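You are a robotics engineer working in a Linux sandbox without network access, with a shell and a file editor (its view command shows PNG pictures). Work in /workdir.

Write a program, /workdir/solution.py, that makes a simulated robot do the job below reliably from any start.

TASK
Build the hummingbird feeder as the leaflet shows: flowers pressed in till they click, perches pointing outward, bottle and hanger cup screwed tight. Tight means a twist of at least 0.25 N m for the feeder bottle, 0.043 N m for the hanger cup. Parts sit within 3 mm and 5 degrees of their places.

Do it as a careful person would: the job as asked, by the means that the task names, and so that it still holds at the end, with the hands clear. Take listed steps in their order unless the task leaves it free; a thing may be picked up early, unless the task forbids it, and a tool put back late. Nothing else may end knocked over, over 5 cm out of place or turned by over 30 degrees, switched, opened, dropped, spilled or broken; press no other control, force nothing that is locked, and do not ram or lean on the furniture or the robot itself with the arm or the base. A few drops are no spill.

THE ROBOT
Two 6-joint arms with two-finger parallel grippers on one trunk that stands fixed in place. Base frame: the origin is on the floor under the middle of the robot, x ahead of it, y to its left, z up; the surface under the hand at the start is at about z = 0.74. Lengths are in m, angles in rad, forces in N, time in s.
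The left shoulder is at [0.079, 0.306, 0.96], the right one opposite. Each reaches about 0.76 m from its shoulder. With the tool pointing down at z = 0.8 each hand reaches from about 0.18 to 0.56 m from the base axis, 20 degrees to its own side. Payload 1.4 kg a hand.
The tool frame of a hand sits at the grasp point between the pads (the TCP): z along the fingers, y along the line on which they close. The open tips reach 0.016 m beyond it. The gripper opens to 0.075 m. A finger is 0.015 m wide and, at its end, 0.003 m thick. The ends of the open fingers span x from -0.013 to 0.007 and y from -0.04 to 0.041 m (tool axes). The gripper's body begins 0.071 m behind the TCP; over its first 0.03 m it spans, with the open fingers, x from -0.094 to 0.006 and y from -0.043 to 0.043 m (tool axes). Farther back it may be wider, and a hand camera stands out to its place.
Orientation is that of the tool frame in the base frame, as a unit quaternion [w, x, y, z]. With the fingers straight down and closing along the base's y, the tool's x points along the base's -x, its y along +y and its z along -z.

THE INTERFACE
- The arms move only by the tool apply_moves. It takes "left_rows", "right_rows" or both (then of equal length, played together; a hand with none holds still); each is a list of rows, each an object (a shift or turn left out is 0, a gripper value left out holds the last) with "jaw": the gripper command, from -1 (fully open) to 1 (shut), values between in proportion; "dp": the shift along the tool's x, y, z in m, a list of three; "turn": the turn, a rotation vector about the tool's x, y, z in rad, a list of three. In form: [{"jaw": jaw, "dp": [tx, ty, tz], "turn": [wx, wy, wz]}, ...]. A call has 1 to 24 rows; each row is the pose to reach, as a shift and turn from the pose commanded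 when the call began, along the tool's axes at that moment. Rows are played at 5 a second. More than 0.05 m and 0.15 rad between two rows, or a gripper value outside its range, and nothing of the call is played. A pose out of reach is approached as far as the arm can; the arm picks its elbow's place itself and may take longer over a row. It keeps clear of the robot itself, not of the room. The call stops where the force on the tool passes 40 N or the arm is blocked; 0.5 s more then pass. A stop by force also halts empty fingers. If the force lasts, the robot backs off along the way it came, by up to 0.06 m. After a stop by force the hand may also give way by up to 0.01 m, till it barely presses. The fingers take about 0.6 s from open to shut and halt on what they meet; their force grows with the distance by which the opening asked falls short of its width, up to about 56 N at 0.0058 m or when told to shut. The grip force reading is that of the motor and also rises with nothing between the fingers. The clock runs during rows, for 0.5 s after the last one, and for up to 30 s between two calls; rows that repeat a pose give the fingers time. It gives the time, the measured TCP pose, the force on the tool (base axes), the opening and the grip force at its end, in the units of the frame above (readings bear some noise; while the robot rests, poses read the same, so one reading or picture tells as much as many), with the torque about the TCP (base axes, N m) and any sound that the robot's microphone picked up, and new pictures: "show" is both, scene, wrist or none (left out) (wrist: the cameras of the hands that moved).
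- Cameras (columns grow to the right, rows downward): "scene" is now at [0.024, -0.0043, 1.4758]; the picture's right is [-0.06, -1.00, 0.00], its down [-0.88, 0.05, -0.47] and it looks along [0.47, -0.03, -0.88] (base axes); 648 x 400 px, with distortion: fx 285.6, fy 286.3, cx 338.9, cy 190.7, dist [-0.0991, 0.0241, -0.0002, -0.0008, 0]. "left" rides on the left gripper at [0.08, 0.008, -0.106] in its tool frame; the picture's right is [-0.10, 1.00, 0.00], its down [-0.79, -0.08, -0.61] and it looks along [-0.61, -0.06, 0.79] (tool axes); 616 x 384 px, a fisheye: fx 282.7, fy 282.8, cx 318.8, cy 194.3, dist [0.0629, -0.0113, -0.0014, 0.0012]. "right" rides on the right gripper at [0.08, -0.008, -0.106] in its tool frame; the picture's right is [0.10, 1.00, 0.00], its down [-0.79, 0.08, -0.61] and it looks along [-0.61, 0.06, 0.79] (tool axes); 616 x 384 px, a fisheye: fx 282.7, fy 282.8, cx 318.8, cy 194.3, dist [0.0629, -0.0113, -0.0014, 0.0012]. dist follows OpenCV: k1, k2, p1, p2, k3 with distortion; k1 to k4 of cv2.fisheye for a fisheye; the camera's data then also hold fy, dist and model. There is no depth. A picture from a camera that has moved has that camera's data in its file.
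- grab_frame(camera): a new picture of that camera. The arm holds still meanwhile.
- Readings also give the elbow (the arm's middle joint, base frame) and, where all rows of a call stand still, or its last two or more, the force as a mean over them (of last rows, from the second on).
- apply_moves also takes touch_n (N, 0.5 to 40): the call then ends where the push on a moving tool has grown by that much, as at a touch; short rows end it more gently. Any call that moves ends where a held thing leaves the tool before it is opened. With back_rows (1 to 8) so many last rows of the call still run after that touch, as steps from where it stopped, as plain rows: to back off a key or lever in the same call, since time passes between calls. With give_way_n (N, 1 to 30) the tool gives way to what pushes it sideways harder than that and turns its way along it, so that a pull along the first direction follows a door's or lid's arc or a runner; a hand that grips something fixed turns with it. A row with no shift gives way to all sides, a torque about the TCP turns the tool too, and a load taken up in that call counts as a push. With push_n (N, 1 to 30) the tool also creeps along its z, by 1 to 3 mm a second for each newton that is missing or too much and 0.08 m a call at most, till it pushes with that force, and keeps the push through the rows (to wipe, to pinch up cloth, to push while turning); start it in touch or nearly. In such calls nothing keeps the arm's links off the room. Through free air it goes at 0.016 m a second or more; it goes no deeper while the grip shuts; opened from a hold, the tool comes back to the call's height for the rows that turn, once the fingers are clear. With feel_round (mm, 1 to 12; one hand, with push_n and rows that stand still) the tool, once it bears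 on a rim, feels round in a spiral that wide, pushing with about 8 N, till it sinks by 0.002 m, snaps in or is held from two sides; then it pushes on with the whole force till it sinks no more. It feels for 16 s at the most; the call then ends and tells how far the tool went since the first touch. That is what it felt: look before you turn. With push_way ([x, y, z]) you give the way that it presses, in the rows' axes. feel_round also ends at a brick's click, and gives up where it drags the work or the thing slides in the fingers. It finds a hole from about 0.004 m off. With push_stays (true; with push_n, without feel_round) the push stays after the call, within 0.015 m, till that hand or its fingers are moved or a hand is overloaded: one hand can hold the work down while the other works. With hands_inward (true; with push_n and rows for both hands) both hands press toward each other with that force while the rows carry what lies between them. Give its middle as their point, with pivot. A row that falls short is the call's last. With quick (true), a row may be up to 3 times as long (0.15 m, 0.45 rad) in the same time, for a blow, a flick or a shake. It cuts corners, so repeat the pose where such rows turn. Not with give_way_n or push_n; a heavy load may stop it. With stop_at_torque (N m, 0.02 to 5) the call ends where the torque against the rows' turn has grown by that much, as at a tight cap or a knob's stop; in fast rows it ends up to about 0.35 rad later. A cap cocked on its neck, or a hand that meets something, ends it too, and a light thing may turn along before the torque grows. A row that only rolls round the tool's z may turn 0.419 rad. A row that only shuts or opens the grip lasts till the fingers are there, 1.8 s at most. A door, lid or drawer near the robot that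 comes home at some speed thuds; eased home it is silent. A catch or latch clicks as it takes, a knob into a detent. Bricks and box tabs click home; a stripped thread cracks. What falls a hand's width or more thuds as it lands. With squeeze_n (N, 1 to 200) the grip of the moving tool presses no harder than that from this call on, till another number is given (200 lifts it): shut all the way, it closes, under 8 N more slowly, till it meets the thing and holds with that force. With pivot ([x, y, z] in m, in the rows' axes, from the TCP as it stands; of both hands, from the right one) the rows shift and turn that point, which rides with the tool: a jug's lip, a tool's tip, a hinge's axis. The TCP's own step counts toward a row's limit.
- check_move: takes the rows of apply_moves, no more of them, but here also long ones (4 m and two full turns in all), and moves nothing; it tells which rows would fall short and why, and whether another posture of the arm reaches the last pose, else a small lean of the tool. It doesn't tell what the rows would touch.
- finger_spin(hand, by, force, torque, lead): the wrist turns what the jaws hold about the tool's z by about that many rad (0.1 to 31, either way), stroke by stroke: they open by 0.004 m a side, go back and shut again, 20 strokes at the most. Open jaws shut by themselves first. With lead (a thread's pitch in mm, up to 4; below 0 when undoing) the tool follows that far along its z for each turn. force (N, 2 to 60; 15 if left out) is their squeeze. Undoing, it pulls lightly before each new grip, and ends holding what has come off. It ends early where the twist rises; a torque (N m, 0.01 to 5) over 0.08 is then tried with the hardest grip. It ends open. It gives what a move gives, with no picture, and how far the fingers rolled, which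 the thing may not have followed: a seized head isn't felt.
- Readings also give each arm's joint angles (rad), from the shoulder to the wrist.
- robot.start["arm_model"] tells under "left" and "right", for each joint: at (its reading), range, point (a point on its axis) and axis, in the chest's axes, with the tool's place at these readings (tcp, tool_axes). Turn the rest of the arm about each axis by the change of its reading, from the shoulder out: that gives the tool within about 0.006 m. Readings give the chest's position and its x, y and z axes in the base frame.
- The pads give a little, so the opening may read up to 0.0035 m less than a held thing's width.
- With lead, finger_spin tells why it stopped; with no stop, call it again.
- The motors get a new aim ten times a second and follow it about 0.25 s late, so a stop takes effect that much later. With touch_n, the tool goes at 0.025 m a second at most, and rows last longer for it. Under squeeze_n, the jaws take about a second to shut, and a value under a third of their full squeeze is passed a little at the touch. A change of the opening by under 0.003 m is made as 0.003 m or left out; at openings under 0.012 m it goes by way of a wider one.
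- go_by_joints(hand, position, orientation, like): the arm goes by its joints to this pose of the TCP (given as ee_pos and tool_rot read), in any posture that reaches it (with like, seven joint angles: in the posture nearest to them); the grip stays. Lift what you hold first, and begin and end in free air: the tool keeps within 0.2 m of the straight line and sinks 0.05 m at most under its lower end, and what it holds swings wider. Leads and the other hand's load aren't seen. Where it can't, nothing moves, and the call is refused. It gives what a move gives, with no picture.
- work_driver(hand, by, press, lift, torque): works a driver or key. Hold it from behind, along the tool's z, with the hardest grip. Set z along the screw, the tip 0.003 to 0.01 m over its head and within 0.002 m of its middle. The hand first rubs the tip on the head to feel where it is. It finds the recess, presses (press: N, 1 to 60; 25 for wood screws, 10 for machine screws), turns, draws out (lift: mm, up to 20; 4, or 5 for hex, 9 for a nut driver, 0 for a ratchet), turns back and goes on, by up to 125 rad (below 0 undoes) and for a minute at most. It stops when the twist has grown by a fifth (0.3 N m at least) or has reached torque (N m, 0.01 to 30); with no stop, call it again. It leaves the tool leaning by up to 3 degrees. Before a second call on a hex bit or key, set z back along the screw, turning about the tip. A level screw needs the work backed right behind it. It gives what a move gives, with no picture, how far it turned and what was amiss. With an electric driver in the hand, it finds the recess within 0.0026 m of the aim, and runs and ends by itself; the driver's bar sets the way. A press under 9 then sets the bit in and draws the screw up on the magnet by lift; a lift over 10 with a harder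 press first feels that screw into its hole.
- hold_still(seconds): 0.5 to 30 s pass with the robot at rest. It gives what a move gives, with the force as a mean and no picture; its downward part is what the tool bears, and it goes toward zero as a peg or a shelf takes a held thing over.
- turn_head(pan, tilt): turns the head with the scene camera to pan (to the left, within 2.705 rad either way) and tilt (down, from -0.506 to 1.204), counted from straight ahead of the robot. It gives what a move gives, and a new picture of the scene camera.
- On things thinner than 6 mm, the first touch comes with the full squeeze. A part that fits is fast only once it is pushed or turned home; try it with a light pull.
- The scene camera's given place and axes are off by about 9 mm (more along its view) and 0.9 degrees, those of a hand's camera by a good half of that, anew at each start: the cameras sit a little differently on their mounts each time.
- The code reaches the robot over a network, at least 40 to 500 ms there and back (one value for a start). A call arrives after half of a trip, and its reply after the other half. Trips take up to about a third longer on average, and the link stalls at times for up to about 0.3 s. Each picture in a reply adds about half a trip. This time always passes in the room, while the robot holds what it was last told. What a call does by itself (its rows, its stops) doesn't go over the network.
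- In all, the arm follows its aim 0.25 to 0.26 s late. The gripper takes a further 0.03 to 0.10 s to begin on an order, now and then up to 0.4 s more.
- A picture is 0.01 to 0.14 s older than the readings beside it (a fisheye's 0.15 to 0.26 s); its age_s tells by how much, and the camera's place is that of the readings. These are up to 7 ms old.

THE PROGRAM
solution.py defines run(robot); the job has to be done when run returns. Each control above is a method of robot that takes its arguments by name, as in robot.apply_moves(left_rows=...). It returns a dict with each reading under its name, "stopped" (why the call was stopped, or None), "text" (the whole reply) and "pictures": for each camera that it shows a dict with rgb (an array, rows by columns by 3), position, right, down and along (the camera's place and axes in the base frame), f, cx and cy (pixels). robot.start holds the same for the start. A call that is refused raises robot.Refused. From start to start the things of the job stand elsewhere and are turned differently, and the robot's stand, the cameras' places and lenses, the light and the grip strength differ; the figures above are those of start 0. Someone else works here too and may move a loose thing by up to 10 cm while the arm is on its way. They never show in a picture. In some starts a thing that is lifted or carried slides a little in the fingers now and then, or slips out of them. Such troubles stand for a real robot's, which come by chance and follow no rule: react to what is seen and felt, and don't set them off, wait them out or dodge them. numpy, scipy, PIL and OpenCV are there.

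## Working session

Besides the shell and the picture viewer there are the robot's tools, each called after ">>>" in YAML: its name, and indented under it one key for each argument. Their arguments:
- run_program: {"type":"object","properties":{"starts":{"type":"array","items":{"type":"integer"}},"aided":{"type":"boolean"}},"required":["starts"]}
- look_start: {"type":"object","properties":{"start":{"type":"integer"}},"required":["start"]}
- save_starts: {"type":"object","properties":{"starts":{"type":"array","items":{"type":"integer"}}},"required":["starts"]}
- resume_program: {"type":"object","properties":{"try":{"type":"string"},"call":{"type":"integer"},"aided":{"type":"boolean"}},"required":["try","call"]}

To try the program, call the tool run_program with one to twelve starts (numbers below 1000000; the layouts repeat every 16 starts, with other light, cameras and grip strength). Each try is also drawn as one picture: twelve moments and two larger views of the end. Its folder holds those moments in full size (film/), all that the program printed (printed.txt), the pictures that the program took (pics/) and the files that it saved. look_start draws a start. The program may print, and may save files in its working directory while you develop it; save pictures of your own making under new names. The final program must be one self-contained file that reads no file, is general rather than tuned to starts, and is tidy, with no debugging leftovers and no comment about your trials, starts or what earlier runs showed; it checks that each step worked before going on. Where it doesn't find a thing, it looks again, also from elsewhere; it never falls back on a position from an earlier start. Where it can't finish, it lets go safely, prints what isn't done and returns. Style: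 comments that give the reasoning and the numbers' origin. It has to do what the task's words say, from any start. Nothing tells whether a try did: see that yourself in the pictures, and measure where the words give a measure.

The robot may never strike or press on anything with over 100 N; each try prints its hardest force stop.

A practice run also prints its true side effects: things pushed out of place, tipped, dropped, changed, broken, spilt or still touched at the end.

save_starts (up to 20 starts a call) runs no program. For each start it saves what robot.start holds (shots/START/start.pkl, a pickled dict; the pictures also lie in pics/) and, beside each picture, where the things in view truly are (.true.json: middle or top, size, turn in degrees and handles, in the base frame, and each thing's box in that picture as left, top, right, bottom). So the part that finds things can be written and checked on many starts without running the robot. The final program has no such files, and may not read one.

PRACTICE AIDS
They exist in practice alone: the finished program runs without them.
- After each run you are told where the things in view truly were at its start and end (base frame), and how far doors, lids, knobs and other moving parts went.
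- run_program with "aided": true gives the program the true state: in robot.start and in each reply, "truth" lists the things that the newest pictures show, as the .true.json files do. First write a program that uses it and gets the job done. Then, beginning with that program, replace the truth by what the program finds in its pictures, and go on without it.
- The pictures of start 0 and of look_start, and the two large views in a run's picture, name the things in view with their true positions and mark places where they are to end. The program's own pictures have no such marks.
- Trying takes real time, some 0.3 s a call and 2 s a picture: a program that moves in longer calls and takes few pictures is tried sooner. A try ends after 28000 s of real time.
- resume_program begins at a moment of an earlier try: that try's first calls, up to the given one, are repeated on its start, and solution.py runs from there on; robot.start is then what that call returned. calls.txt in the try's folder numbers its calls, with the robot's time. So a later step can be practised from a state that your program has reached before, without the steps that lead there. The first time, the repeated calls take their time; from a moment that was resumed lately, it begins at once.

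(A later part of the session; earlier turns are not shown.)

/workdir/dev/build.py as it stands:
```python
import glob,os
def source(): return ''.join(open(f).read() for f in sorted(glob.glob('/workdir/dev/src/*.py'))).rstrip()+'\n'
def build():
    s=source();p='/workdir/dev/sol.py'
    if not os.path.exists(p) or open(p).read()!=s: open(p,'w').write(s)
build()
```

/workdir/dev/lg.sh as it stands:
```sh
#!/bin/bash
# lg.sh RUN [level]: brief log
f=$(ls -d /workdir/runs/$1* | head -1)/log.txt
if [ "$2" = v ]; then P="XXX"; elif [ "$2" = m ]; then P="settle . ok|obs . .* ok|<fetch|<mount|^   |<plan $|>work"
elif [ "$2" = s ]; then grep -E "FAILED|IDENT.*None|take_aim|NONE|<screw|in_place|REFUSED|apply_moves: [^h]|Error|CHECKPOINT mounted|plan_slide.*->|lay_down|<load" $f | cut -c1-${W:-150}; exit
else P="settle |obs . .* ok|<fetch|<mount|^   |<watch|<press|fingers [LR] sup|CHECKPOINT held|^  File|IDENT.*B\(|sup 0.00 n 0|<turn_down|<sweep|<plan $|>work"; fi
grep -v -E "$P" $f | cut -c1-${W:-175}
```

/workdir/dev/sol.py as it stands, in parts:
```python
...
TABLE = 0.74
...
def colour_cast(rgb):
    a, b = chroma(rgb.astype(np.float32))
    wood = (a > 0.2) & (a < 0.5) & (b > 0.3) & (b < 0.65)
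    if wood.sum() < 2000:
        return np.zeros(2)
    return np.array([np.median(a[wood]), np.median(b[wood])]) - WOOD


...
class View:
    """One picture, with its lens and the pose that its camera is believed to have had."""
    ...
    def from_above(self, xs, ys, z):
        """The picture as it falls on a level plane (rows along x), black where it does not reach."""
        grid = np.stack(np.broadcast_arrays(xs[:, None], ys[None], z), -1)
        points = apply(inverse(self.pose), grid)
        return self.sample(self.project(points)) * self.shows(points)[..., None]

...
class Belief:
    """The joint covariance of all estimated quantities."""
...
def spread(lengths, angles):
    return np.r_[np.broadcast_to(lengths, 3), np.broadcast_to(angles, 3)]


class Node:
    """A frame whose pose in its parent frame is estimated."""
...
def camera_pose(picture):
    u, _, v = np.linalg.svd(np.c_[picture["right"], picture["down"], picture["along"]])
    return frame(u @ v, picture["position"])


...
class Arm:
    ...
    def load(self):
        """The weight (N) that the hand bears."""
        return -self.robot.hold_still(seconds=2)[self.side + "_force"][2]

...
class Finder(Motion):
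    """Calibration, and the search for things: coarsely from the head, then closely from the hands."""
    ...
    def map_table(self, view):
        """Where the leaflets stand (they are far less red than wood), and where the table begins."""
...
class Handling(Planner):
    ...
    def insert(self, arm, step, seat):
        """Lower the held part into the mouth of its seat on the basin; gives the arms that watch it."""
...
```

View /workdir/runs/037_start52/film.png

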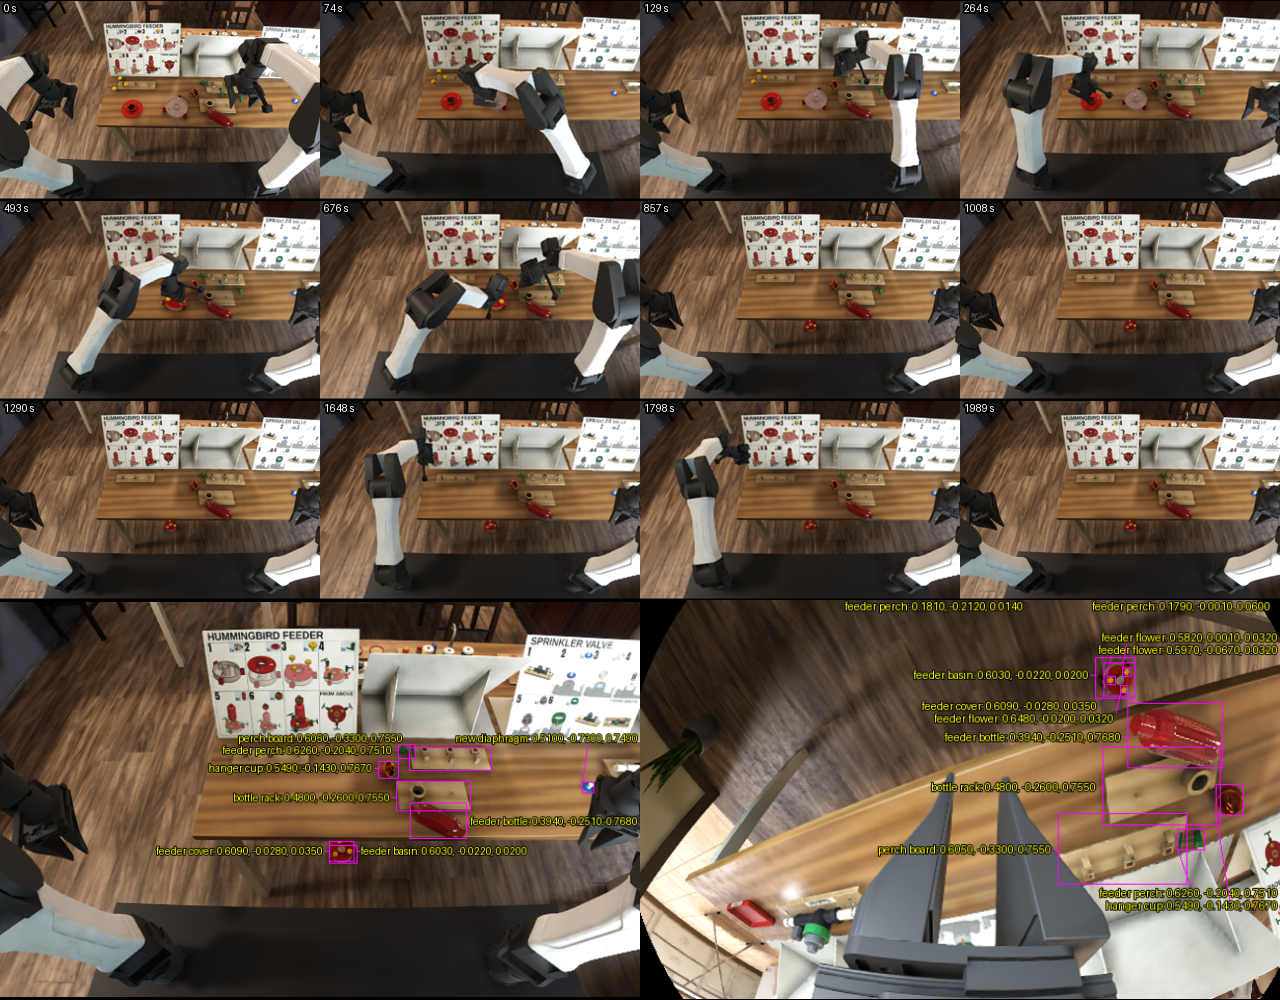

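```bash
cd /workdir/dev; cat ov.py; cat lay.py; ls ../shots; ls ../shots/0 ../shots/0/pics; cat src/30_vision.py
```

```text
import sys,glob,cv2,numpy as np
def tile(ims,cols,out):
    h=max(i.shape[0] for i in ims);w=max(i.shape[1] for i in ims)
    ims=[cv2.copyMakeBorder(i,0,h-i.shape[0],0,w-i.shape[1],0) for i in ims]
    while len(ims)%cols: ims.append(np.zeros_like(ims[0]))
    cv2.imwrite(out,np.vstack([np.hstack(ims[i:i+cols]) for i in range(0,len(ims),cols)]))
run=glob.glob('/workdir/runs/'+sys.argv[1].replace(':','_start')+('' if ':' in sys.argv[1] else '_*'))[0];ims=[]
for pat in sys.argv[2:]:
    if pat[0]=='p':
        calls=[int(l.split()[0]) for l in open(run+'/calls.txt') if 'grab_frame' in l or 'turn_head' in l]
        fs=sorted((f for f in glob.glob(f'{run}/pics/*.png') if '/000_' not in f),key=lambda f:int(f.split('/')[-1].split('_')[0]));calls=calls[-len(fs):]
        for f in [f for c,f in zip(calls,fs) if c>=int(pat[1:])][:1]:
            im=cv2.imread(f);cv2.putText(im,f.split('/')[-1],(3,12),0,.45,(255,255,255),1);ims.append(im)
    elif '-' in pat:
        a,b=map(int,pat.split('-'));ims+=[cv2.imread(f) for f in sorted(glob.glob(f'{run}/ov/*')) if a<=int(f.split('/')[-1][:4])<=b]
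    else: ims+=[cv2.imread(f) for f in sorted(glob.glob(f'{run}/ov/*{pat}*'))]
print(len(ims));tile(ims,min(len(ims),4 if ims[0].shape[1]<400 else 2),'/workdir/tmp/a.png')
import json,cv2,numpy as np
for s in range(16):
    t=json.load(open(f'shots/{s}/pics/000_scene.true.json'))['things']
    o=[]
    for x in t:
        n=x['name'].replace('feeder ','').replace('hanger ','')
        if n in('basin','cover','perch','flower','bottle','cup'): o.append(f"{n[:3]}({x['centre'][0]:.2f},{x['centre'][1]:.2f},z{(x['centre'][2]-.74)*1e3:.0f},y{x['yaw']:.0f},t{x['tilt']})")
        elif n=='bottle rack': o.append(f"rack({x['centre'][0]:.2f},{x['centre'][1]:.2f})")
    print(s,' '.join(o))
0
1
10
11
12
13
14
15
2
3
4
5
6
7
8
9
../shots/0:
pics
start.pkl

../shots/0/pics:
000_left.json
000_left.png
000_left.true.json
000_right.json
000_right.png
000_right.true.json
000_scene.json
000_scene.png
000_scene.true.json
# ---------------------------------------------------------------- pictures

WOOD = np.array([0.31, 0.43])  # the table's log(R/G) and log(G/B); a camera's cast is counted from it
GRAZING = 0.39  # seen more flatly than this (a sine), the bottle's tinted wall mirrors the room and is not red


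def chroma(image):
    logs = np.log(np.maximum(image, 0) + 4)  # the 4 keeps the grain of dark pixels from looking coloured
    return logs[..., 0] - logs[..., 1], logs[..., 1] - logs[..., 2]


def colour_cast(rgb):
    a, b = chroma(rgb.astype(np.float32))
    wood = (a > 0.2) & (a < 0.5) & (b > 0.3) & (b < 0.65)
    if wood.sum() < 2000:
        return np.zeros(2)
    return np.array([np.median(a[wood]), np.median(b[wood])]) - WOOD


def likeness(colour, image, cast):
    """How far (0 to 1) each pixel has that colour.  Ratios of channels, so shade does not matter.

    Typical (a, b): red (1.4, 0.1), yellow (0.2, 1.5), green (-0.5, 0.5), copper (0.7, 0.85), the clear
    basin (0.18, 0.05), boards (0.2, 0.33).  The ramps run between these and the table's.
    """
    a, b = chroma(image)
    a, b = a - cast[0], b - cast[1]
    if colour == RED:
        return ramp(a - b, 0.25, 0.7)
    if colour == YELLOW:
        return ramp(b - a, 0.35, 0.9) * ramp(a, -0.2, -0.05)
    if colour == GREEN:
        return ramp(a, 0.1, -0.3) * ramp(b, 0.08, 0.22)
    if colour == COPPER:
        return ramp(a + b, 0.85, 1.35) * ramp(abs(a - b), 0.75, 0.45)
    if colour == CLEAR:
        return ramp(b, 0.36, 0.16) * ramp(a, 0.02, 0.1) * ramp(a - b, 0.7, 0.35)
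    if colour == BOARD:
        # Light thrown back by red things shifts a by more than a board does, so only steps in this tell.
        wooden = ramp(a, 0.02, 0.1) * ramp(a, 0.7, 0.55) * ramp(b, 0.12, 0.22) * ramp(b, 0.9, 0.7)
        return wooden * np.clip((WOOD[0] - a) / 0.13, -1.5, 1.5)
    return ramp(image.max(-1), 140, 70) * ramp(np.maximum(a, b), 0.3, 0.1)


def cast_rays(triangles, rays):
    """For unit rays from the origin: distance to the nearest front-facing triangle, and its index."""
    a, b, c = np.moveaxis(triangles, 1, 0)
    single = rays.astype(np.float32)
    inside = True
    for u, v in ((a, b), (b, c), (c, a)):
        inside = inside & (single @ np.cross(u, v).T.astype(np.float32) <= 0)
    ray, face = np.nonzero(inside)
    normal = np.cross(b - a, c - a)[face]
    depth = (normal * a[face]).sum(1) / ((normal * rays[ray]).sum(1) - 1e-20)
    order = np.argsort(-depth)
    order = order[depth[order] > 0]
    distance, index = np.full(len(rays), 9.0), np.full(len(rays), -1)
    distance[ray[order]], index[ray[order]] = depth[order], face[order]
    return distance, index


class View:
    """One picture, with its lens and the pose that its camera is believed to have had."""

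    def __init__(self, picture, camera, cast):
        self.image = cv2.GaussianBlur(picture["rgb"].astype(np.float32), (0, 0), 0.6)
        self.camera, self.cast, self.pose = camera, cast, camera.pose()
        self.focal = np.array([picture["f"], picture["fy"]])
        self.middle = np.array([picture["cx"], picture["cy"]])
        self.dist, self.fisheye = np.asarray(picture["dist"], float), picture["model"] == "fisheye"

    def project(self, points):
        """Pixels of points given in the camera's frame, by OpenCV's two lens models."""
        x, y, z = np.moveaxis(points, -1, 0)
        k = self.dist
        if self.fisheye:
            r = np.hypot(x, y) + 1e-12
            angle = np.arctan2(r, z)
            gain = angle * np.polyval([k[3], k[2], k[1], k[0], 1], angle ** 2) / r
            return np.stack([x * gain, y * gain], -1) * self.focal + self.middle
        x, y = x / z, y / z
        r2 = x * x + y * y
        gain = np.polyval([k[4], k[1], k[0], 1], r2)
        return np.stack([x * gain + 2 * k[2] * x * y + k[3] * (r2 + 2 * x * x),
                         y * gain + k[2] * (r2 + 2 * y * y) + 2 * k[3] * x * y], -1) * self.focal + self.middle

    def shows(self, points):
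        """Whether points in the camera's frame are in the picture; a fisheye is black beyond 1 rad."""
        pixels = self.project(points)
        return ((unit(points)[..., 2] > 0.54) & (pixels > 4).all(-1)
                & (pixels < np.array(self.image.shape[1::-1]) - 5).all(-1))

    def sample(self, pixels):
        pixels = pixels.astype(np.float32)
        return cv2.remap(self.image, pixels[..., 0], pixels[..., 1], cv2.INTER_CUBIC)

    def from_above(self, xs, ys, z):
        """The picture as it falls on a level plane (rows along x), black where it does not reach."""
        grid = np.stack(np.broadcast_arrays(xs[:, None], ys[None], z), -1)
        points = apply(inverse(self.pose), grid)
        return self.sample(self.project(points)) * self.shows(points)[..., None]

    def onto_plane(self, points, z):
        """Where the camera sees these points against a level plane (x and y)."""
        eye = self.pose[:3, 3]
        return eye[:2] + (points[..., :2] - eye[:2]) * (z - eye[2]) / np.minimum(points[..., 2:] - eye[2], -0.01)

    def outline(self, shape, pose, bodies):
        """Visible points, 3 px apart, on a shape's silhouette and creases.  bodies: all that may hide them.

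        Gives the points in the camera's frame, the way across the edge from its nearer to its farther side,
        and the colours on these two sides.
        """
        to_camera = inverse(self.pose)

        def seen(body, body_pose):
            local = to_camera @ body_pose
            vertices = apply(local, body.vertices)
            square = -((body.normals @ local[:3, :3].T) * unit(vertices[body.faces].mean(1))).sum(1)
            return vertices, square > GRAZING * body.glossy

        def cone(body, body_pose):
            centre = apply(to_camera @ body_pose, body.centre)[0]
            ratio = body.radius / np.linalg.norm(centre)
            return unit(centre), np.arcsin(ratio) if ratio < 1 else np.pi

        vertices, front = seen(shape, pose)
        sides = front[shape.sides]
        edge = np.flatnonzero((sides[:, 0] != sides[:, 1]) | (shape.sharp & sides.all(1)))
        a, b = vertices[shape.edges[edge, 0]], vertices[shape.edges[edge, 1]]
        length = np.linalg.norm(unit(a) - unit(b), axis=1) * self.focal[0] + 1e-9
        ends = np.cumsum(length)
        step = np.clip(ends[-1] / 150, 1.5, 3.0)
        along = np.arange(step / 2, ends[-1], step)
        k = np.searchsorted(ends, along)
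        points = b[k] + (a[k] - b[k]) * ((ends[k] - along) / length[k])[:, None]
        inside = self.shows(points)
        # Where it is seen nearly end on, it is too uncertain where a tinted wall begins to mirror.
        inside &= ~shape.glossy[shape.sides[edge[k], 0]] | (abs((unit(b[k] - a[k]) * unit(points)).sum(1)) < 0.8)
        points, k = points[inside], k[inside]
        across = unit(np.cross(b[k] - a[k], points))

        axis, spread = cone(shape, pose)
        triangles, colours = [], []
        for body, body_pose in bodies:
            other_axis, other_spread = cone(body, body_pose)
            if np.arccos(np.clip(axis @ other_axis, -1, 1)) < spread + other_spread:
                vertices, front = seen(body, body_pose)
                triangles.append(vertices[body.faces[front]])
                colours.append(body.colours[front])
        triangles, colours = np.vstack(triangles), np.concatenate(colours + [[NOTHING]])
        (d0, f0), (d1, f1) = (cast_rays(triangles, unit(unit(points) + side * 0.7 / self.focal[0] * across))
                              for side in (-1, 1))
        flip = d1 < d0
        near, far = colours[np.where(flip, f1, f0)], colours[np.where(flip, f0, f1)]
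        # Just inside a rounded silhouette the surface is already several mm nearer than the edge.
        depth = np.linalg.norm(points, axis=1)
        keep = ((np.maximum(d0, d1) > depth - 2 * MM) & (np.minimum(d0, d1) > depth - 12 * MM)
                & np.isin(near, shape.colours) & (near != NOTHING)
                & ((abs(d0 - d1) > 2 * MM) | shape.sharp[edge[k]] | (near != far)))
        return points[keep], np.where(flip[:, None], -across, across)[keep], near[keep], far[keep]

    def find_edges(self, pixels, normals, near, far, reach):
        """How far along its normal each edge point's match lies in the picture, and a weight for it.

        A match is a peak of the colour gradient where the shape's colour ends; shadows do not pass that.
        """
        offsets = np.arange(-reach - 2, reach + 2.01, 0.5)
        strip = self.sample(pixels[:, None] + normals[:, None] * offsets[:, None])
        slope = np.linalg.norm(strip[:, 2:] - strip[:, :-2], axis=2)
        before, here, after = slope[:, 2:-4], slope[:, 3:-3], slope[:, 4:-2]
        offsets = offsets[4:-4]
        own = np.zeros(strip.shape[:2])
        for colour in np.unique(near):
            own[near == colour] = likeness(colour, strip[near == colour], self.cast)
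        inner, outer = own[:, :-8], own[:, 8:]
        gate = ramp(np.where((near == far)[:, None], np.maximum(inner, outer), inner - outer), 0, 0.5)
        gate = gate * ramp(here, 2, 7) * (here >= before) * (here > after)
        best = (gate * np.minimum(here, 40) ** 0.5 * np.exp(-(offsets / reach) ** 2)).argmax(1)
        pick = np.arange(len(best)), best
        bend = np.minimum(before[pick] - 2 * here[pick] + after[pick], -1e-6)
        return offsets[best] + np.clip(0.25 * (before[pick] - after[pick]) / bend, -0.3, 0.3), gate[pick]

    def measure(self, shape, pose, bodies, reach):
        """Normal equations (6 x 6, 6) for the motion that lays the shape on its edges in the picture,
        and the counts of outline points (found, expected)."""
        points, across, near, far = self.outline(shape, pose, bodies)
        crease = near == far
        if crease.all():
            return np.zeros((6, 6)), np.zeros(6), np.zeros(2)
        pixels = self.project(points)
        slopes = np.stack([self.project(points + 1e-6 * axis) - pixels for axis in np.eye(3)], -1) / 1e-6
        tangent = unit((slopes @ np.cross(across, points)[..., None])[..., 0])
        normals = np.c_[tangent[:, 1], -tangent[:, 0]]
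        pull = (normals[:, None] @ slopes)[:, 0]
        outward = np.sign((pull * across).sum(1))[:, None]
        offset, weight = self.find_edges(pixels, normals * outward, near, far, reach)
        # Creases are faint and close together, so they only count once the silhouette is in place.
        share = np.where(crease, 0.4 * (reach <= 3), 1.0)
        count = np.array([(share * (weight > 0.3) * ramp(abs(offset), 1.6, 0.6)).sum(), share.sum()])
        weight = weight * share / (1 + (offset / (0.4 * reach)) ** 2) ** 2
        # Neighbours share their errors (blur, glints, the shape's own): only so many count as independent.
        weight *= min(1.0, (15 if shape.glossy.any() else 40) / share.sum()) / (0.2 * reach) ** 2
        pull = pull * outward @ self.pose[:3, :3].T
        rows = np.c_[pull, np.cross(apply(self.pose, points), pull)]
        return rows.T @ (rows * weight[:, None]), rows.T @ (weight * offset), count


def match_poses(views, points, colours, turns, around, reach, heights, count, hide):
    """Poses of a body on the table that best explain the colour patches near a place, best first.

    Each turn's silhouette is drawn on a level plane and slid over the picture of that plane, by FFT.
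    hide: points of other known things, whose patches are blanked.
    """
    centre = (points.min(0) + points.max(0)) / 2
    radius = np.linalg.norm(points - centre, axis=1).max()
    cell = match_cell(radius)
    size = fft.next_fast_len(int(2 * (1.15 * radius + reach) / cell) + 4, True)
    steps = (np.arange(size) - size // 2) * cell
    plane = TABLE + min(radius / 2, 0.02)
    # A band-pass makes the score rest on outlines, so that it bears gaps and touching neighbours.
    wave = np.hypot(*np.meshgrid(fft.fftfreq(size), fft.rfftfreq(size), indexing="ij")) * 2 * np.pi
    band = (np.exp(-(0.5 * wave) ** 2) * (1 - 0.9 * np.exp(-(3 * wave) ** 2))).astype(np.float32)
    patches = []
    for view in views:
        patch = view.from_above(around[0] + steps, around[1] + steps, plane)
        free = 1 - stamp(view.onto_plane(hide, plane), around[0] + steps, around[1] + steps)
        patches.append({c: fft.rfft2((likeness(c, patch, view.cast) * free).astype(np.float32))
                        for c in np.unique(colours)})
    found = []
    slide = fft.fftfreq(size) * size * cell
    too_far = np.hypot(slide[:, None], slide) > reach
    for some in np.array_split(turns, len(turns) * max(len(points), size * size) // 400000 + 1):
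        cloud = apply(some, points - centre)
        middle = np.c_[np.tile(around[:2], (len(some), 1)), TABLE - cloud[..., 2].min(1)]
        cloud += middle[:, None]
        total = np.zeros((len(heights), len(some), size, size), np.float32)
        for view, patch in zip(views, patches):
            order = np.argsort(cloud[..., 2], axis=1) if len(patch) > 1 else np.arange(len(points))[None]
            cells = np.round((view.onto_plane(cloud, plane) - around[:2]) / cell).astype(int) + size // 2
            cells = np.take_along_axis(np.clip(cells, 0, size - 1), order[..., None], 1)
            drawn = np.zeros((len(some), size, size), np.uint8)
            drawn[np.arange(len(some))[:, None], cells[..., 0], cells[..., 1]] = colours[order]
            spectra = {c: fft.rfft2((drawn == c).astype(np.float32)) for c in patch}
            score = fft.irfft2(sum(spectra[c].conj() * band * patch[c] for c in patch), (size, size))
            score /= np.sqrt(sum(abs(s) ** 2 * band for s in spectra.values()).sum((1, 2)))[:, None, None]
            spot = np.r_[around[:2], plane]
            for k, height in enumerate(heights):
                parallax = (view.onto_plane(spot + height * Z, plane) - spot[:2]) / cell
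                total[k] += np.roll(score, -np.round(parallax).astype(int), (1, 2))
        total[:, :, too_far] = -np.inf
        flat = np.moveaxis(total, 0, 1).reshape(len(some), -1)
        k, i, j = np.unravel_index(flat.argmax(1), (len(heights), size, size))
        poses = frame(place=middle + np.c_[slide[i], slide[j], np.take(heights, k)]) @ some @ shift(*-centre)
        found += zip(flat.max(1), poses)
    best = []
    for _, pose in sorted(found, key=lambda entry: -entry[0]):
        if all(angle_between(pose, other) > 0.4 for other in best):
            best.append(pose)
        if len(best) == count:
            break
    return best


def match_cell(radius):
    return float(np.clip(round(radius / 14, 4), 1.5 * MM, 4 * MM))


def stamp(points, xs, ys):
    """A map over xs, ys that is 1 in and next to the cells that hold the points."""
    cells = np.round((points - [xs[0], ys[0]]) / (xs[1] - xs[0])).astype(int)
    cells = cells[(cells >= 0).all(1) & (cells < [len(xs), len(ys)]).all(1)]
    out = np.zeros((len(xs), len(ys)), np.uint8)
    out[cells[:, 0], cells[:, 1]] = 1
    return cv2.dilate(out, np.ones((3, 3), np.uint8))
```

```bash
cd /workdir; cat > tmp/edge.py <<'E'
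import sys,pickle,json; sys.path.insert(0,'/workdir/dev')
import build
from sol import *
ims=[]
for s in range(16):
    st=pickle.load(open(f'/workdir/shots/{s}/start.pkl','rb'));p=st['pictures']['scene']
    cam=Node(Belief(),None,camera_pose(p),spread(.01,.01));v=View(p,cam,colour_cast(p['rgb']))
    f=Finder.__new__(Finder);f.map_table(v)
    t=json.load(open(f'/workdir/shots/{s}/pics/000_scene.true.json'))['things']
    print(s,'edge %.3f'%f.edge,'wall',np.round(f.wall[[20,25,30,35,40,45]],3),[(x['name'][:12],x['centre'][:2],x['yaw']) for x in t if 'leaflet' in x['name'] or 'diaph' in x['name']], 'minx %.3f'%min(x['centre'][0] for x in t))
    xs=np.arange(0.1,0.8,0.004);ys=np.arange(-0.6,0.6,0.004)
    im=np.clip(v.from_above(xs,ys,TABLE)*1.3,0,255).astype(np.uint8)[::-1,::-1,::-1].copy()
    r=int((0.8-f.edge)/0.004)-1;im[r,:25]=(0,255,0);im[r,-25:]=(0,255,0);cv2.putText(im,str(s),(3,14),0,.5,(0,255,255),1)
    ims.append(im)
cv2.imwrite('/workdir/tmp/a.png',np.vstack([np.hstack(ims[i:i+4]) for i in range(0,16,4)]))
E
cd tmp/m; OMP_NUM_THREADS=1 python ../edge.py
```

```text
0 edge 0.296 wall [0.628 0.628 0.628 0.62  0.628 0.628] [('water filter', [0.731, -0.29], 90.0)] minx 0.360
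1 edge 0.252 wall [0.592 0.592 0.596 0.552 0.436 0.424] [('water filter', [0.681, -0.29], 90.0), ('feeder leafl', [0.688, 0.159], -90.0)] minx 0.302
2 edge 0.344 wall [0.524 0.68  0.68  0.676 0.664 0.672] [] minx 0.413
3 edge 0.300 wall [0.564 0.636 0.624 0.452 0.456 0.444] [] minx 0.337
4 edge 0.200 wall [0.532 0.7   0.7   0.688 0.7   0.7  ] [] minx 0.394
5 edge 0.184 wall [0.512 0.512 0.48  0.408 0.396 0.5  ] [('water filter', [0.631, -0.39], 90.0), ('feeder leafl', [0.629, 0.05], -90.0)] minx 0.261
6 edge 0.204 wall [0.54  0.54  0.54  0.4   0.396 0.544] [('water filter', [0.631, -0.29], 90.0), ('feeder leafl', [0.637, 0.153], -92.0)] minx 0.242
7 edge 0.300 wall [0.64  0.64  0.64  0.64  0.628 0.64 ] [('new diaphrag', [0.46, -0.63], -90.0)] minx 0.345
8 edge 0.208 wall [0.42  0.508 0.504 0.412 0.428 0.408] [('water filter', [0.581, -0.24], 90.0), ('feeder leafl', [0.564, 0.2], -92.0)] minx 0.184
9 edge 0.192 wall [0.492 0.492 0.496 0.48  0.504 0.5  ] [('water filter', [0.581, -0.34], 90.0), ('feeder leafl', [0.589, 0.1], -89.0)] minx 0.214
10 edge 0.180 wall [0.576 0.576 0.576 0.428 0.424 0.58 ] [('feeder leafl', [0.685, 0.15], -89.0), ('water filter', [0.681, -0.29], 90.0)] minx 0.285
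11 edge 0.208 wall [0.516 0.544 0.544 0.408 0.396 0.552] [('water filter', [0.631, -0.19], 90.0), ('feeder leafl', [0.638, 0.257], -90.0)] minx 0.231
12 edge 0.328 wall [0.404 0.46  0.656 0.64  0.408 0.396] [] minx 0.383
13 edge 0.296 wall [0.62  0.624 0.624 0.624 0.628 0.628] [] minx 0.353
14 edge 0.216 wall [0.548 0.548 0.552 0.532 0.52  0.536] [('feeder leafl', [0.608, 0.202], -89.0), ('water filter', [0.631, -0.24], 90.0)] minx 0.238
15 edge 0.196 wall [0.492 0.632 0.636 0.616 0.796 0.636] [] minx 0.387
```

View /workdir/tmp/a.png

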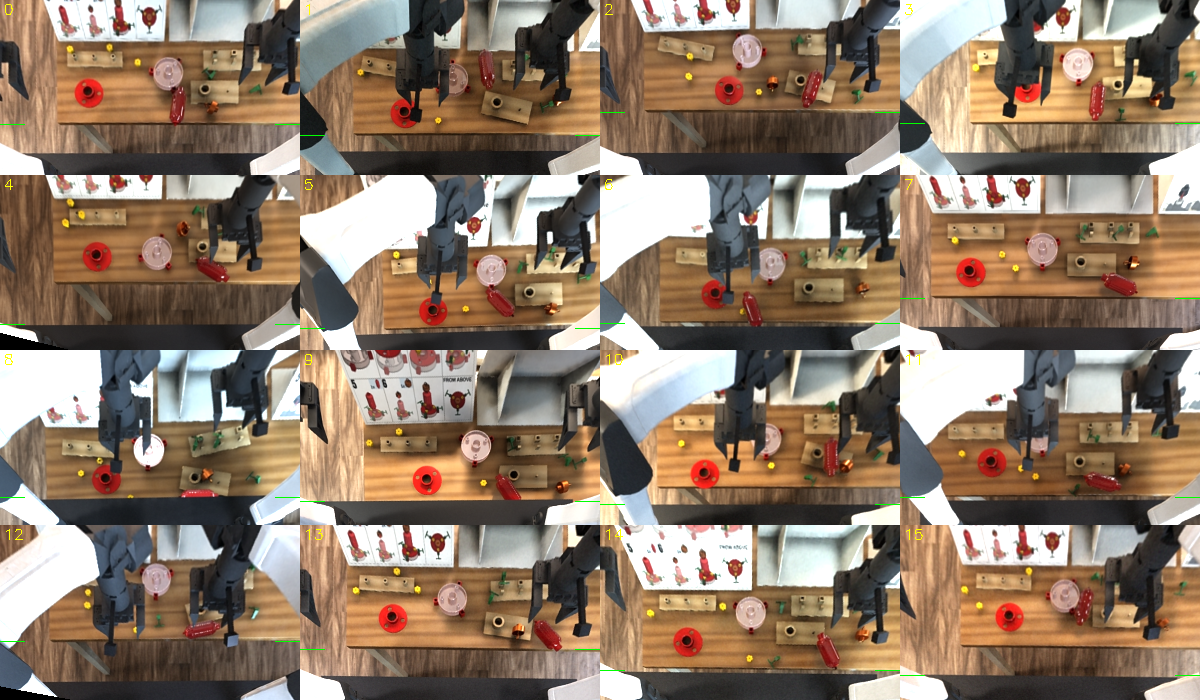

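```bash
cd /workdir/dev; python ov.py 037:50 0034R_f 0038R_f 0049R_f 0015L_f; cp ../tmp/a.png ../tmp/b.png;  ./lg.sh 037_start54 | uniq | head -60 | cut -c1-170; tail -14 ../runs/037_start54/log.txt
```

```text
4
[48] CHECKPOINT stage cover t=85 cpu=12
[58] IDENT at [0.325 0.133] -> cover(319.5 129.2 0.2 | yaw 90.3 tilt 0.1) [0.88 0.88 0.88 0.68 0.68 0.68] 2.3s
[69] IDENT at [0.244 0.004] -> bottle(308.5 10.9 27.3 | yaw 17.3 tilt 88.9) [0.68 0.68 0.64 0.64 0.62 0.6 ] 4.4s
[76] IDENT at [ 0.301 -0.44 ] -> cup(333.6 -423.1 23.6 | yaw -48.8 tilt 90.8) [0.84 0.79 0.77 0.77 0.75 0.74] 2.9s
[84] IDENT at [0.442 0.004] -> flower8(439.9 9.8 -1.0 | yaw 166.7 tilt 0.2) [0.9  0.9  0.88 0.88 0.88 0.88] 1.4s
[91] IDENT at [0.499 0.079] -> flower6(482.9 88.5 11.4 | yaw 49.1 tilt 89.1) [0.85 0.85 0.85 0.82 0.82 0.8 ] 1.1s
[109] IDENT at [ 0.454 -0.545] -> perch9(454.7 -520.9 1.6 | yaw -86.3 tilt 36.2) [0.84 0.84 0.84 0.83 0.83 0.37] 4.8s
[116] IDENT at [ 0.469 -0.344] -> perch7(454.8 -365.9 5.2 | yaw 158.4 tilt 1.9) [0.83 0.83 0.82 0.43 0.42 0.39] 3.3s
[123] IDENT at [ 0.454 -0.218] -> perch5(465.8 -210.0 0.9 | yaw -144.3 tilt 33.6) [0.89 0.89 0.89 0.89 0.88 0.87] 4.0s
[178] obs L bottle NO sup 0.16 n 140 rel [0.0 0.0 0.0 mm 0.0 0.0 0.0 deg] own 0.0 0.0s
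[178] IDENT at [0.244 0.034] -> flower4(245.1 22.7 23.1 | yaw -68.5 tilt 179.5) [0.83 0.82 0.82 0.81 0.81 0.8 ] 1.3s
[178] <plan_slide (420.6 -88.1 0.6 | yaw 57.6 tilt 0.2) unease 0.0 edge 0.204 none
[178] >grasp right cover (319.7 130.1 0.0 | yaw 89.9 tilt 0.2) k123 w47 at [-0.  -0.  23.8] z [ 0.  0. -1.] open 63 tilt 0 c 0.0
[199] <take width 45.6 grip off [0.4 -0.0 1.4 mm 0.1 0.5 -0.0 deg]
[199] >insert right seat [ 0.  0. 26.] basin (420.4 -87.5 0.5 | yaw 57.6 tilt 0.2)
[231] in_place cover aside 0.4 height -0.0 angle 0.5
[231] CHECKPOINT mounted cover t=376 cpu=49
[231] CHECKPOINT stage flower 1 t=376 cpu=49
[235] <plan_slide (420.5 -88.1 0.6 | yaw 57.7 tilt 0.2) unease 0.0 edge 0.204 none
[235] >grasp right flower8 (439.4 10.7 0.3 | yaw 166.5 tilt 0.2) k121 w23 at [ 0.  -0.  30.3] z [-0.  0. -1.] open 39 tilt 0 c 0.5
[250] <take width 23.8 grip off [0.5 0.2 3.3 mm 0.5 0.0 0.2 deg]
[250] >insert right seat [40.   0.  19.5] basin (420.4 -88.0 0.7 | yaw 57.7 tilt 0.2)
[276] apply_moves: heard: snap
[280] CHECKPOINT mounted flower 1 t=446 cpu=55
[280] <plan NONE
[280] FAILED there is no way to take and mount a flower
[284] <plan_slide (419.9 -88.3 0.9 | yaw 57.8 tilt 0.3) unease 0.0 edge 0.204 none
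[284] <plan NONE
[284] FAILED there is no way to take and mount a flower
[285] <plan_slide (419.9 -88.3 0.9 | yaw 57.8 tilt 0.3) unease 0.0 edge 0.204 none
[285] <plan NONE
[285] FAILED there is no way to take and mount a flower
[286] <plan_slide (419.9 -88.3 0.9 | yaw 57.8 tilt 0.3) unease 0.0 edge 0.204 none
[286] <plan NONE
[286] FAILED there is no way to take and mount a flower
[287] <plan_slide (419.9 -88.3 0.9 | yaw 57.8 tilt 0.3) unease 0.0 edge 0.204 none
[287] <plan NONE
[287] FAILED there is no way to take and mount a flower
[288] <plan_slide (419.9 -88.3 0.9 | yaw 57.8 tilt 0.3) unease 0.0 edge 0.204 none
[288] <plan NONE
[288] FAILED there is no way to take and mount a flower
[289] <plan_slide (419.9 -88.3 0.9 | yaw 57.8 tilt 0.3) unease 0.0 edge 0.204 none
[289] <plan NONE
[289] FAILED there is no way to take and mount a flower
[290] <plan_slide (419.9 -88.3 0.9 | yaw 57.8 tilt 0.3) unease 0.0 edge 0.204 none
[290] <plan NONE
[290] FAILED there is no way to take and mount a flower
[291] <plan_slide (419.9 -88.3 0.9 | yaw 57.8 tilt 0.3) unease 0.0 edge 0.204 none
[291] <plan NONE
[291] FAILED there is no way to take and mount a flower
[292] <plan_slide (419.9 -88.3 0.9 | yaw 57.8 tilt 0.3) unease 0.0 edge 0.204 none
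[292] <plan NONE
[292] FAILED there is no way to take and mount a flower
[292] FAILED there is no way to take and mount a flower
   basin (419.9 -88.3 0.9 | yaw 57.8 tilt 0.3) mid [ 0.424 -0.081  0.761]
   cover (419.5 -88.5 26.7 | yaw 57.5 tilt 0.5) mid [ 0.419 -0.088  0.775]
   bottle (308.9 11.9 29.0 | yaw -163.4 tilt 90.3) mid [ 0.239 -0.01   0.769]
   cup (332.8 -426.3 23.5 | yaw -75.7 tilt 90.2) mid [ 0.305 -0.43   0.763]
   flower4 (245.4 22.8 23.1 | yaw -68.5 tilt 179.4) mid [0.245 0.023 0.751]
   perch5 (465.9 -209.4 1.2 | yaw -144.3 tilt 33.7) mid [ 0.446 -0.216  0.749]
   flower6 (482.9 90.1 12.3 | yaw 49.9 tilt 89.5) mid [0.492 0.083 0.752]
   perch7 (456.2 -365.7 6.4 | yaw 158.3 tilt 1.9) mid [ 0.442 -0.36   0.763]
   flower8 (440.6 -55.4 21.3 | yaw 117.1 tilt 2.8) mid [ 0.441 -0.055  0.773]
   perch9 (455.8 -523.0 2.1 | yaw -86.4 tilt 35.7) mid [ 0.457 -0.545  0.747]
   bottleB (318.6 -271.9 -0.4 | yaw -92.4 tilt 0.1) mid [ 0.319 -0.272  0.754]
   flowerB (469.2 173.3 -1.4 | yaw 83.7 tilt 0.1) mid [0.469 0.173 0.75 ]
   perchB (441.5 -347.9 -0.5 | yaw -92.3 tilt 0.1) mid [ 0.442 -0.348  0.754]
```

View /workdir/tmp/b.png

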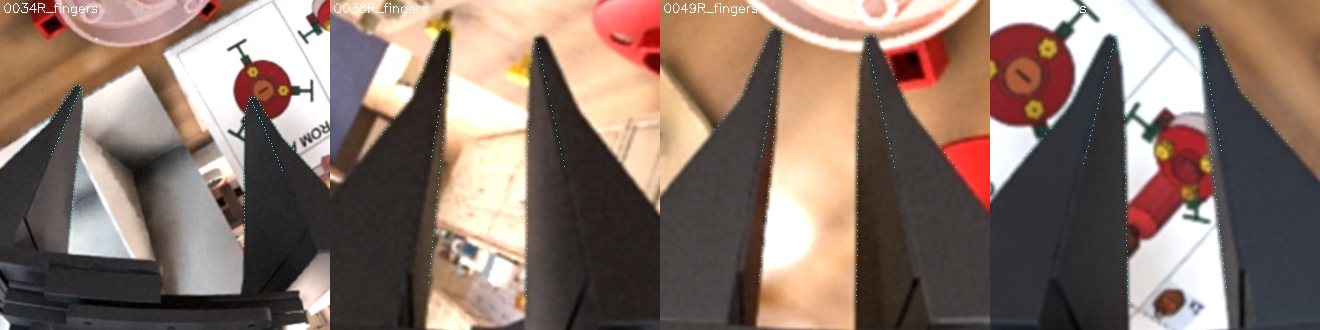

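```bash
cd /workdir/dev; cat t7.py; cd ../tmp/m; ls ../../runs/037_start{48,49,51,54}/ck; OMP_NUM_THREADS=1 python ../../dev/t7.py ../../runs/037_start54/ck/292.pkl ../../runs/037_start51/ck/663.pkl  ../../runs/037_start48/ck/969.pkl ../../runs/037_start49/ck/937.pkl 2>&1 | cut -c1-220
```

```text
from wrap import *
import wrap,glob,types
wrap.P=types.SimpleNamespace(n=0,t=0)
def why(job,th):
    g=th.kind.grips;print(nm(th),ps(th.pose()),'mid',th.middle())
    for arm in job.arms:
        poses=th.pose()@g.poses
        Q=arm.solve(np.concatenate([along(poses,[0,.012,BACK]),(shift(z=LIFT)@poses)[:,None]],1));lw=leeway(Q).min(-1);out=[]
        for k in np.flatnonzero(lw>-.0):
            op=min(g.widths[k]+.009,.075);c,r=arm_spheres(arm.joints.frames(Q[k]),op)
            cl=job.clearance(c,r,[th],.02).min();rf=from_refusal(arm,Q[k],op).min(-1)
            out.append((min(rf,cl),rf,cl,lw[k],k))
        for _,rf,cl,l,k in sorted(out,reverse=True)[:4]: print('  ',arm.side,'deck %.0f clear %.1f lee %.2f'%(rf*1e3,cl*1e3,l),gr(th,k),'tool z',poses[k][:3,2],'x',poses[k][:3,0])
if __name__=='__main__':
  for f in sys.argv[1:]:
    job=restore(f,Job);job.wary=.008;print(f,'edge',job.edge)
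    for th in job.things[1:10]:
        if th.parent is None and th.known:
            n=[len(job.all_picks([th],l*DEG)) for l in (0,5,-5)]
            print(nm(th),n,end='; ')
            if not sum(n): print();why(job,th)
    print()
../../runs/037_start48/ck:
190.pkl
197.pkl
238.pkl
263.pkl
279.pkl
342.pkl
345.pkl
348.pkl
353.pkl
379.pkl
393.pkl
416.pkl
445.pkl
50.pkl
601.pkl
636.pkl
667.pkl
683.pkl
715.pkl
752.pkl
754.pkl
777.pkl
800.pkl
839.pkl
861.pkl
871.pkl
896.pkl
961.pkl
965.pkl
966.pkl
967.pkl
968.pkl
969.pkl

../../runs/037_start49/ck:
161.pkl
195.pkl
213.pkl
273.pkl
290.pkl
377.pkl
392.pkl
46.pkl
464.pkl
500.pkl
549.pkl
564.pkl
598.pkl
613.pkl
694.pkl
715.pkl
809.pkl
906.pkl
916.pkl
927.pkl
930.pkl
931.pkl
932.pkl
933.pkl
934.pkl
935.pkl
936.pkl
937.pkl

../../runs/037_start51/ck:
169.pkl
197.pkl
212.pkl
243.pkl
257.pkl
290.pkl
307.pkl
383.pkl
416.pkl
46.pkl
513.pkl
525.pkl
614.pkl
621.pkl
642.pkl
654.pkl
657.pkl
658.pkl
659.pkl
660.pkl
661.pkl
662.pkl
663.pkl

../../runs/037_start54/ck:
199.pkl
231.pkl
250.pkl
280.pkl
284.pkl
285.pkl
286.pkl
287.pkl
288.pkl
289.pkl
290.pkl
291.pkl
292.pkl
48.pkl
../../runs/037_start54/ck/292.pkl edge 0.20400000000000007
bottle [36, 38, 36]; cup [11, 11, 10]; flower4 [0, 0, 0]; 
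flower4 (245.4 22.8 23.1 | yaw -68.5 tilt 179.4) mid [0.245 0.023 0.751]
   left deck 34 clear -1.9 lee 0.51 k171 w7 at [-6.001 -3.465 -1.93 ] z [0.612 0.354 0.707] tool z [-0.106 -0.706 -0.7  ] x [ 0.103  0.692 -0.714]
   left deck -1 clear -2.3 lee 0.56 k149 w7 at [-4.9    0.    -3.487] z [0.5   0.    0.866] tool z [ 0.181 -0.474 -0.862] x [-0.318  0.801 -0.508]
   left deck 37 clear -2.6 lee 0.01 k170 w7 at [-6.001 -3.465 -1.93 ] z [0.612 0.354 0.707] tool z [-0.106 -0.706 -0.7  ] x [-0.103 -0.692  0.714]
   left deck 31 clear -2.6 lee 0.69 k169 w7 at [-4.244 -2.45  -3.487] z [0.433 0.25  0.866] tool z [-0.076 -0.503 -0.861] x [ 0.127  0.851 -0.509]
   right deck 21 clear -1.7 lee 0.28 k166 w7 at [-2.197 -1.268 -4.466] z [0.224 0.129 0.966] tool z [-0.04  -0.266 -0.963] x [-0.143 -0.953  0.269]
   right deck 20 clear -2.6 lee 0.71 k164 w7 at [ 0.   0.  -4.8] z [0. 0. 1.] tool z [-0.002 -0.01  -1.   ] x [-0.148 -0.989  0.01 ]
   right deck 25 clear -3.1 lee 0.25 k186 w7 at [-1.268 -2.197 -4.466] z [0.129 0.224 0.966] tool z [-0.163 -0.212 -0.963] x [-0.601 -0.753  0.268]
   right deck 18 clear -3.4 lee 1.11 k182 w7 at [ 2.197  1.268 -4.466] z [-0.224 -0.129  0.966] tool z [ 0.036  0.246 -0.969] x [-0.144 -0.958 -0.249]
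perch5 [7, 6, 6]; flower6 [0, 0, 0]; 
flower6 (482.9 90.1 12.3 | yaw 49.9 tilt 89.5) mid [0.492 0.083 0.752]
   left deck 69 clear -1.0 lee 0.81 k239 w7 at [-3.465  6.001 -1.93 ] z [ 0.354 -0.612  0.707] tool z [ 0.383 -0.657 -0.649] x [-0.71   0.24  -0.662]
   left deck 64 clear -1.2 lee 0.77 k150 w7 at [-6.93  0.   -1.93] z [0.707 0.    0.707] tool z [ 0.827 -0.116 -0.551] x [-0.266  0.782 -0.564]
   left deck 73 clear -2.0 lee 0.83 k259 w7 at [-6.001  3.465 -1.93 ] z [ 0.612 -0.354  0.707] tool z [ 0.614 -0.377 -0.694] x [-0.479  0.521 -0.707]
   left deck 67 clear -2.7 lee 0.82 k139 w23 at [-3.642  6.307 12.717] z [ 0.354 -0.612  0.707] tool z [ 0.383 -0.657 -0.649] x [-0.71   0.24  -0.662]
   right deck 48 clear -1.0 lee 0.42 k154 w7 at [-9.8  0.   5. ] z [1. 0. 0.] tool z [ 0.396  0.471 -0.788] x [ 0.773 -0.635  0.009]
   right deck 40 clear -1.2 lee 0.39 k150 w7 at [-6.93  0.   -1.93] z [0.707 0.    0.707] tool z [ 0.827 -0.116 -0.551] x [-0.266  0.782 -0.564]
   right deck 42 clear -1.8 lee 0.48 k11 w23 at [-9.949  0.    17.334] z [0.966 0.    0.259] tool z [ 0.583  0.291 -0.759] x [ 0.644 -0.735  0.213]
   right deck 33 clear -2.1 lee 0.33 k174 w7 at [-8.487 -4.9    5.   ] z [0.866 0.5   0.   ] tool z [ 0.591  0.714 -0.375] x [ 0.773 -0.635  0.009]
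perch7 [6, 6, 5]; perch9 [13, 14, 13]; 
../../runs/037_start51/ck/663.pkl edge 0.29200000000000015
bottle [28, 34, 29]; cup [37, 35, 33]; perch7 [0, 0, 0]; 
perch7 (546.3 -466.7 9.3 | yaw 112.6 tilt 35.9) mid [ 0.538 -0.446  0.755]
   right deck 38 clear 0.1 lee 0.08 k59 w13 at [-3.15  0.   39.92] z [ 0.5    0.    -0.866] tool z [ 0.014 -0.104 -0.995] x [-0.368  0.924 -0.102]
   right deck 36 clear -0.4 lee 0.04 k21 w13 at [-4.4    0.    35.621] z [ 0.5    0.    -0.866] tool z [ 0.014 -0.104 -0.995] x [-0.368  0.924 -0.102]
   right deck 63 clear -0.6 lee 0.86 k63 w13 at [ 2.   0.  41.3] z [ 0.  0. -1.] tool z [ 0.196 -0.552 -0.81 ] x [-0.311  0.749 -0.585]
   right deck 63 clear -0.7 lee 0.86 k25 w13 at [-0.   0.  36.8] z [ 0.  0. -1.] tool z [ 0.196 -0.552 -0.81 ] x [-0.311  0.749 -0.585]

../../runs/037_start48/ck/969.pkl edge 0.27600000000000013
bottle [38, 37, 40]; cup [17, 17, 17]; perch7 [19, 20, 22]; 
../../runs/037_start49/ck/937.pkl edge 0.2520000000000001
cup [20, 17, 18]; 
```

```bash
cd /workdir/dev; python ov.py 037:54 0091id 0178id; cp ../tmp/a.png ../tmp/b.png; ./lg.sh 037_start51 | uniq | awk -F'[][]' '$2>=416' | cut -c1-190 | head -40; ./lg.sh 037_start49 | uniq | awk -F'[][]' '$2>=900' | cut -c1-190 | head -20; tail -14 ../runs/037_start49/log.txt | grep -E "cup|basin"
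```

```text
4
[416] <take width 13.3 grip off [-0.4 0.3 -0.9 mm 0.4 -0.6 0.3 deg]
[416] >insert right seat [65.   0.   3.4] basin (379.5 72.4 0.9 | yaw -55.5 tilt 0.1)
[419] >take_aim right lag [  4.   2.  26. -18.   8.   2.] F [0.1 0.1 0.1]
[467] obs L perch9 NO sup 0.42 n 54 rel [0.0 0.0 0.0 mm 0.0 0.0 0.0 deg] own 0.0 0.0s
[479] obs L perch9 NO sup 0.47 n 61 rel [0.0 0.0 0.0 mm 0.0 0.0 0.0 deg] own 0.0 0.0s
[506] obs L perch9 NO sup 0.22 n 32 rel [0.0 0.0 0.0 mm 0.0 0.0 0.0 deg] own 0.0 0.0s
[513] in_place perch 1 aside 0.8 height -0.5 angle 1.9
[513] CHECKPOINT mounted perch 1 t=752 cpu=87
[513] >grasp right perch5 (355.9 -272.2 1.6 | yaw -173.8 tilt 36.1) k21 w13 at [-4.4    0.    35.621] z [ 0.5    0.    -0.866] open 29 tilt 6 c 0.0
[525] <take width 13.4 grip off [-0.5 -0.2 -1.2 mm -1.3 1.3 -0.2 deg]
[525] >hand_over right k124 w10 at [-0.    -9.466  5.464] z [0.    0.966 0.259] at (412.0 -102.3 89.6 | yaw 159.7 tilt 116.0)
[548] <hand_over width 9.1 grip off [-0.3 0.5 0.8 mm -0.2 0.0 0.1 deg]
[548] >hand_over left k65 w13 at [ 4.666  0.    40.949] z [-0.259  0.    -0.966] at (413.5 -108.3 156.6 | yaw -159.8 tilt 113.9)
[570] <hand_over width 13.3 grip off [0.4 0.3 0.0 mm 0.9 -0.8 -0.7 deg]
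[570] >insert right seat [-32.5   -56.292   3.4  ] basin (376.9 73.0 0.8 | yaw -55.9 tilt 0.1)
[614] in_place perch 3 aside 0.4 height -0.2 angle 1.0
[614] CHECKPOINT mounted perch 3 t=891 cpu=95
[614] >grasp right perch7 (545.3 -467.5 10.5 | yaw 111.9 tilt 36.8) k96 w10 at [-4.9    0.    16.487] z [ 0.5    0.    -0.866] open 19 tilt 7 c 5.2
[621] FAILED the right arm cannot reach that far
[632] IDENT at [ 0.551 -0.452] -> perch7(545.2 -467.8 10.2 | yaw 112.0 tilt 37.3) [0.88 0.87 0.87 0.86 0.86 0.86] 2.8s
[632] <plan_slide (378.0 70.8 1.1 | yaw -56.0 tilt 0.1) unease 0.8 edge 0.292 none
[632] >grasp right perch7 (545.2 -467.8 10.2 | yaw 112.0 tilt 37.3) k96 w10 at [-4.9    0.    16.487] z [ 0.5    0.    -0.866] open 19 tilt 7 c 7.5
[642] FAILED the right hand does not get to the perch
[643] >take_aim right lag [  4. -22.  25.  -8.  -1.   4.] F [-1.4 -1.3 -0.6]
[654] IDENT at [ 0.551 -0.449] -> perch7(546.3 -466.6 9.2 | yaw 112.6 tilt 35.9) [0.86 0.85 0.85 0.85 0.85 0.85] 2.3s
[654] <plan_slide (378.0 70.8 1.0 | yaw -56.0 tilt 0.1) unease 0.8 edge 0.292 none
[654] <plan NONE
[654] FAILED there is no way to take and mount a perch
[657] <plan_slide (378.0 70.9 0.9 | yaw -56.0 tilt 0.1) unease 0.8 edge 0.292 none
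[657] <plan NONE
[657] FAILED there is no way to take and mount a perch
[658] <plan_slide (378.1 70.9 0.8 | yaw -56.0 tilt 0.1) unease 0.8 edge 0.292 none
[658] <plan NONE
[658] FAILED there is no way to take and mount a perch
[659] <plan_slide (378.1 71.0 0.8 | yaw -55.9 tilt 0.1) unease 0.8 edge 0.292 none
[659] <plan NONE
[659] FAILED there is no way to take and mount a perch
[660] <plan_slide (378.1 71.0 0.7 | yaw -55.9 tilt 0.1) unease 0.8 edge 0.292 none
[660] <plan NONE
[660] FAILED there is no way to take and mount a perch
[902] <screw True turned 928
[906] CHECKPOINT mounted bottle t=1308 cpu=130
[906] CHECKPOINT stage hanger cup t=1308 cpu=130
[911] <plan_slide (345.6 35.2 0.8 | yaw -46.0 tilt 0.2) unease 0.0 edge 0.252 none
[911] >grasp right cup (379.7 -420.8 7.3 | yaw 52.9 tilt 45.6) k300 w3 at [-6.568  0.    47.24 ] z [0.966 0.    0.259] open 19 tilt 62 c 2.0
[916] obs R cup NO sup 0.07 0.16 0.28 0.46 0.27 n 144 rel [0.0 0.0 0.0 mm 0.0 0.0 0.0 deg] own 0.0 0.2s
[916] FAILED the right camera does not find the hanger cup
[927] IDENT at [ 0.406 -0.419] -> cup(378.5 -424.5 7.1 | yaw 60.7 tilt 43.7) [0.67 0.67 0.67 0.67 0.67 0.67] 3.5s
[927] <plan_slide (345.6 35.2 0.7 | yaw -46.0 tilt 0.2) unease 0.0 edge 0.252 none
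[927] <plan NONE
[927] FAILED there is no way to take and mount a hanger cup
[930] <plan_slide (345.6 35.2 0.6 | yaw -46.0 tilt 0.2) unease 0.0 edge 0.252 none
[930] <plan NONE
[930] FAILED there is no way to take and mount a hanger cup
[931] <plan_slide (345.6 35.2 0.6 | yaw -46.0 tilt 0.2) unease 0.0 edge 0.252 none
[931] <plan NONE
[931] FAILED there is no way to take and mount a hanger cup
[932] <plan_slide (345.6 35.1 0.6 | yaw -46.0 tilt 0.3) unease 0.0 edge 0.252 none
[932] <plan NONE
[932] FAILED there is no way to take and mount a hanger cup
[937] FAILED there is no way to take and mount a hanger cup
   basin (345.6 35.1 0.5 | yaw -46.1 tilt 0.3) mid [0.351 0.029 0.76 ]
   cup (378.6 -424.5 7.1 | yaw 60.7 tilt 43.7) mid [ 0.396 -0.434  0.768]
```

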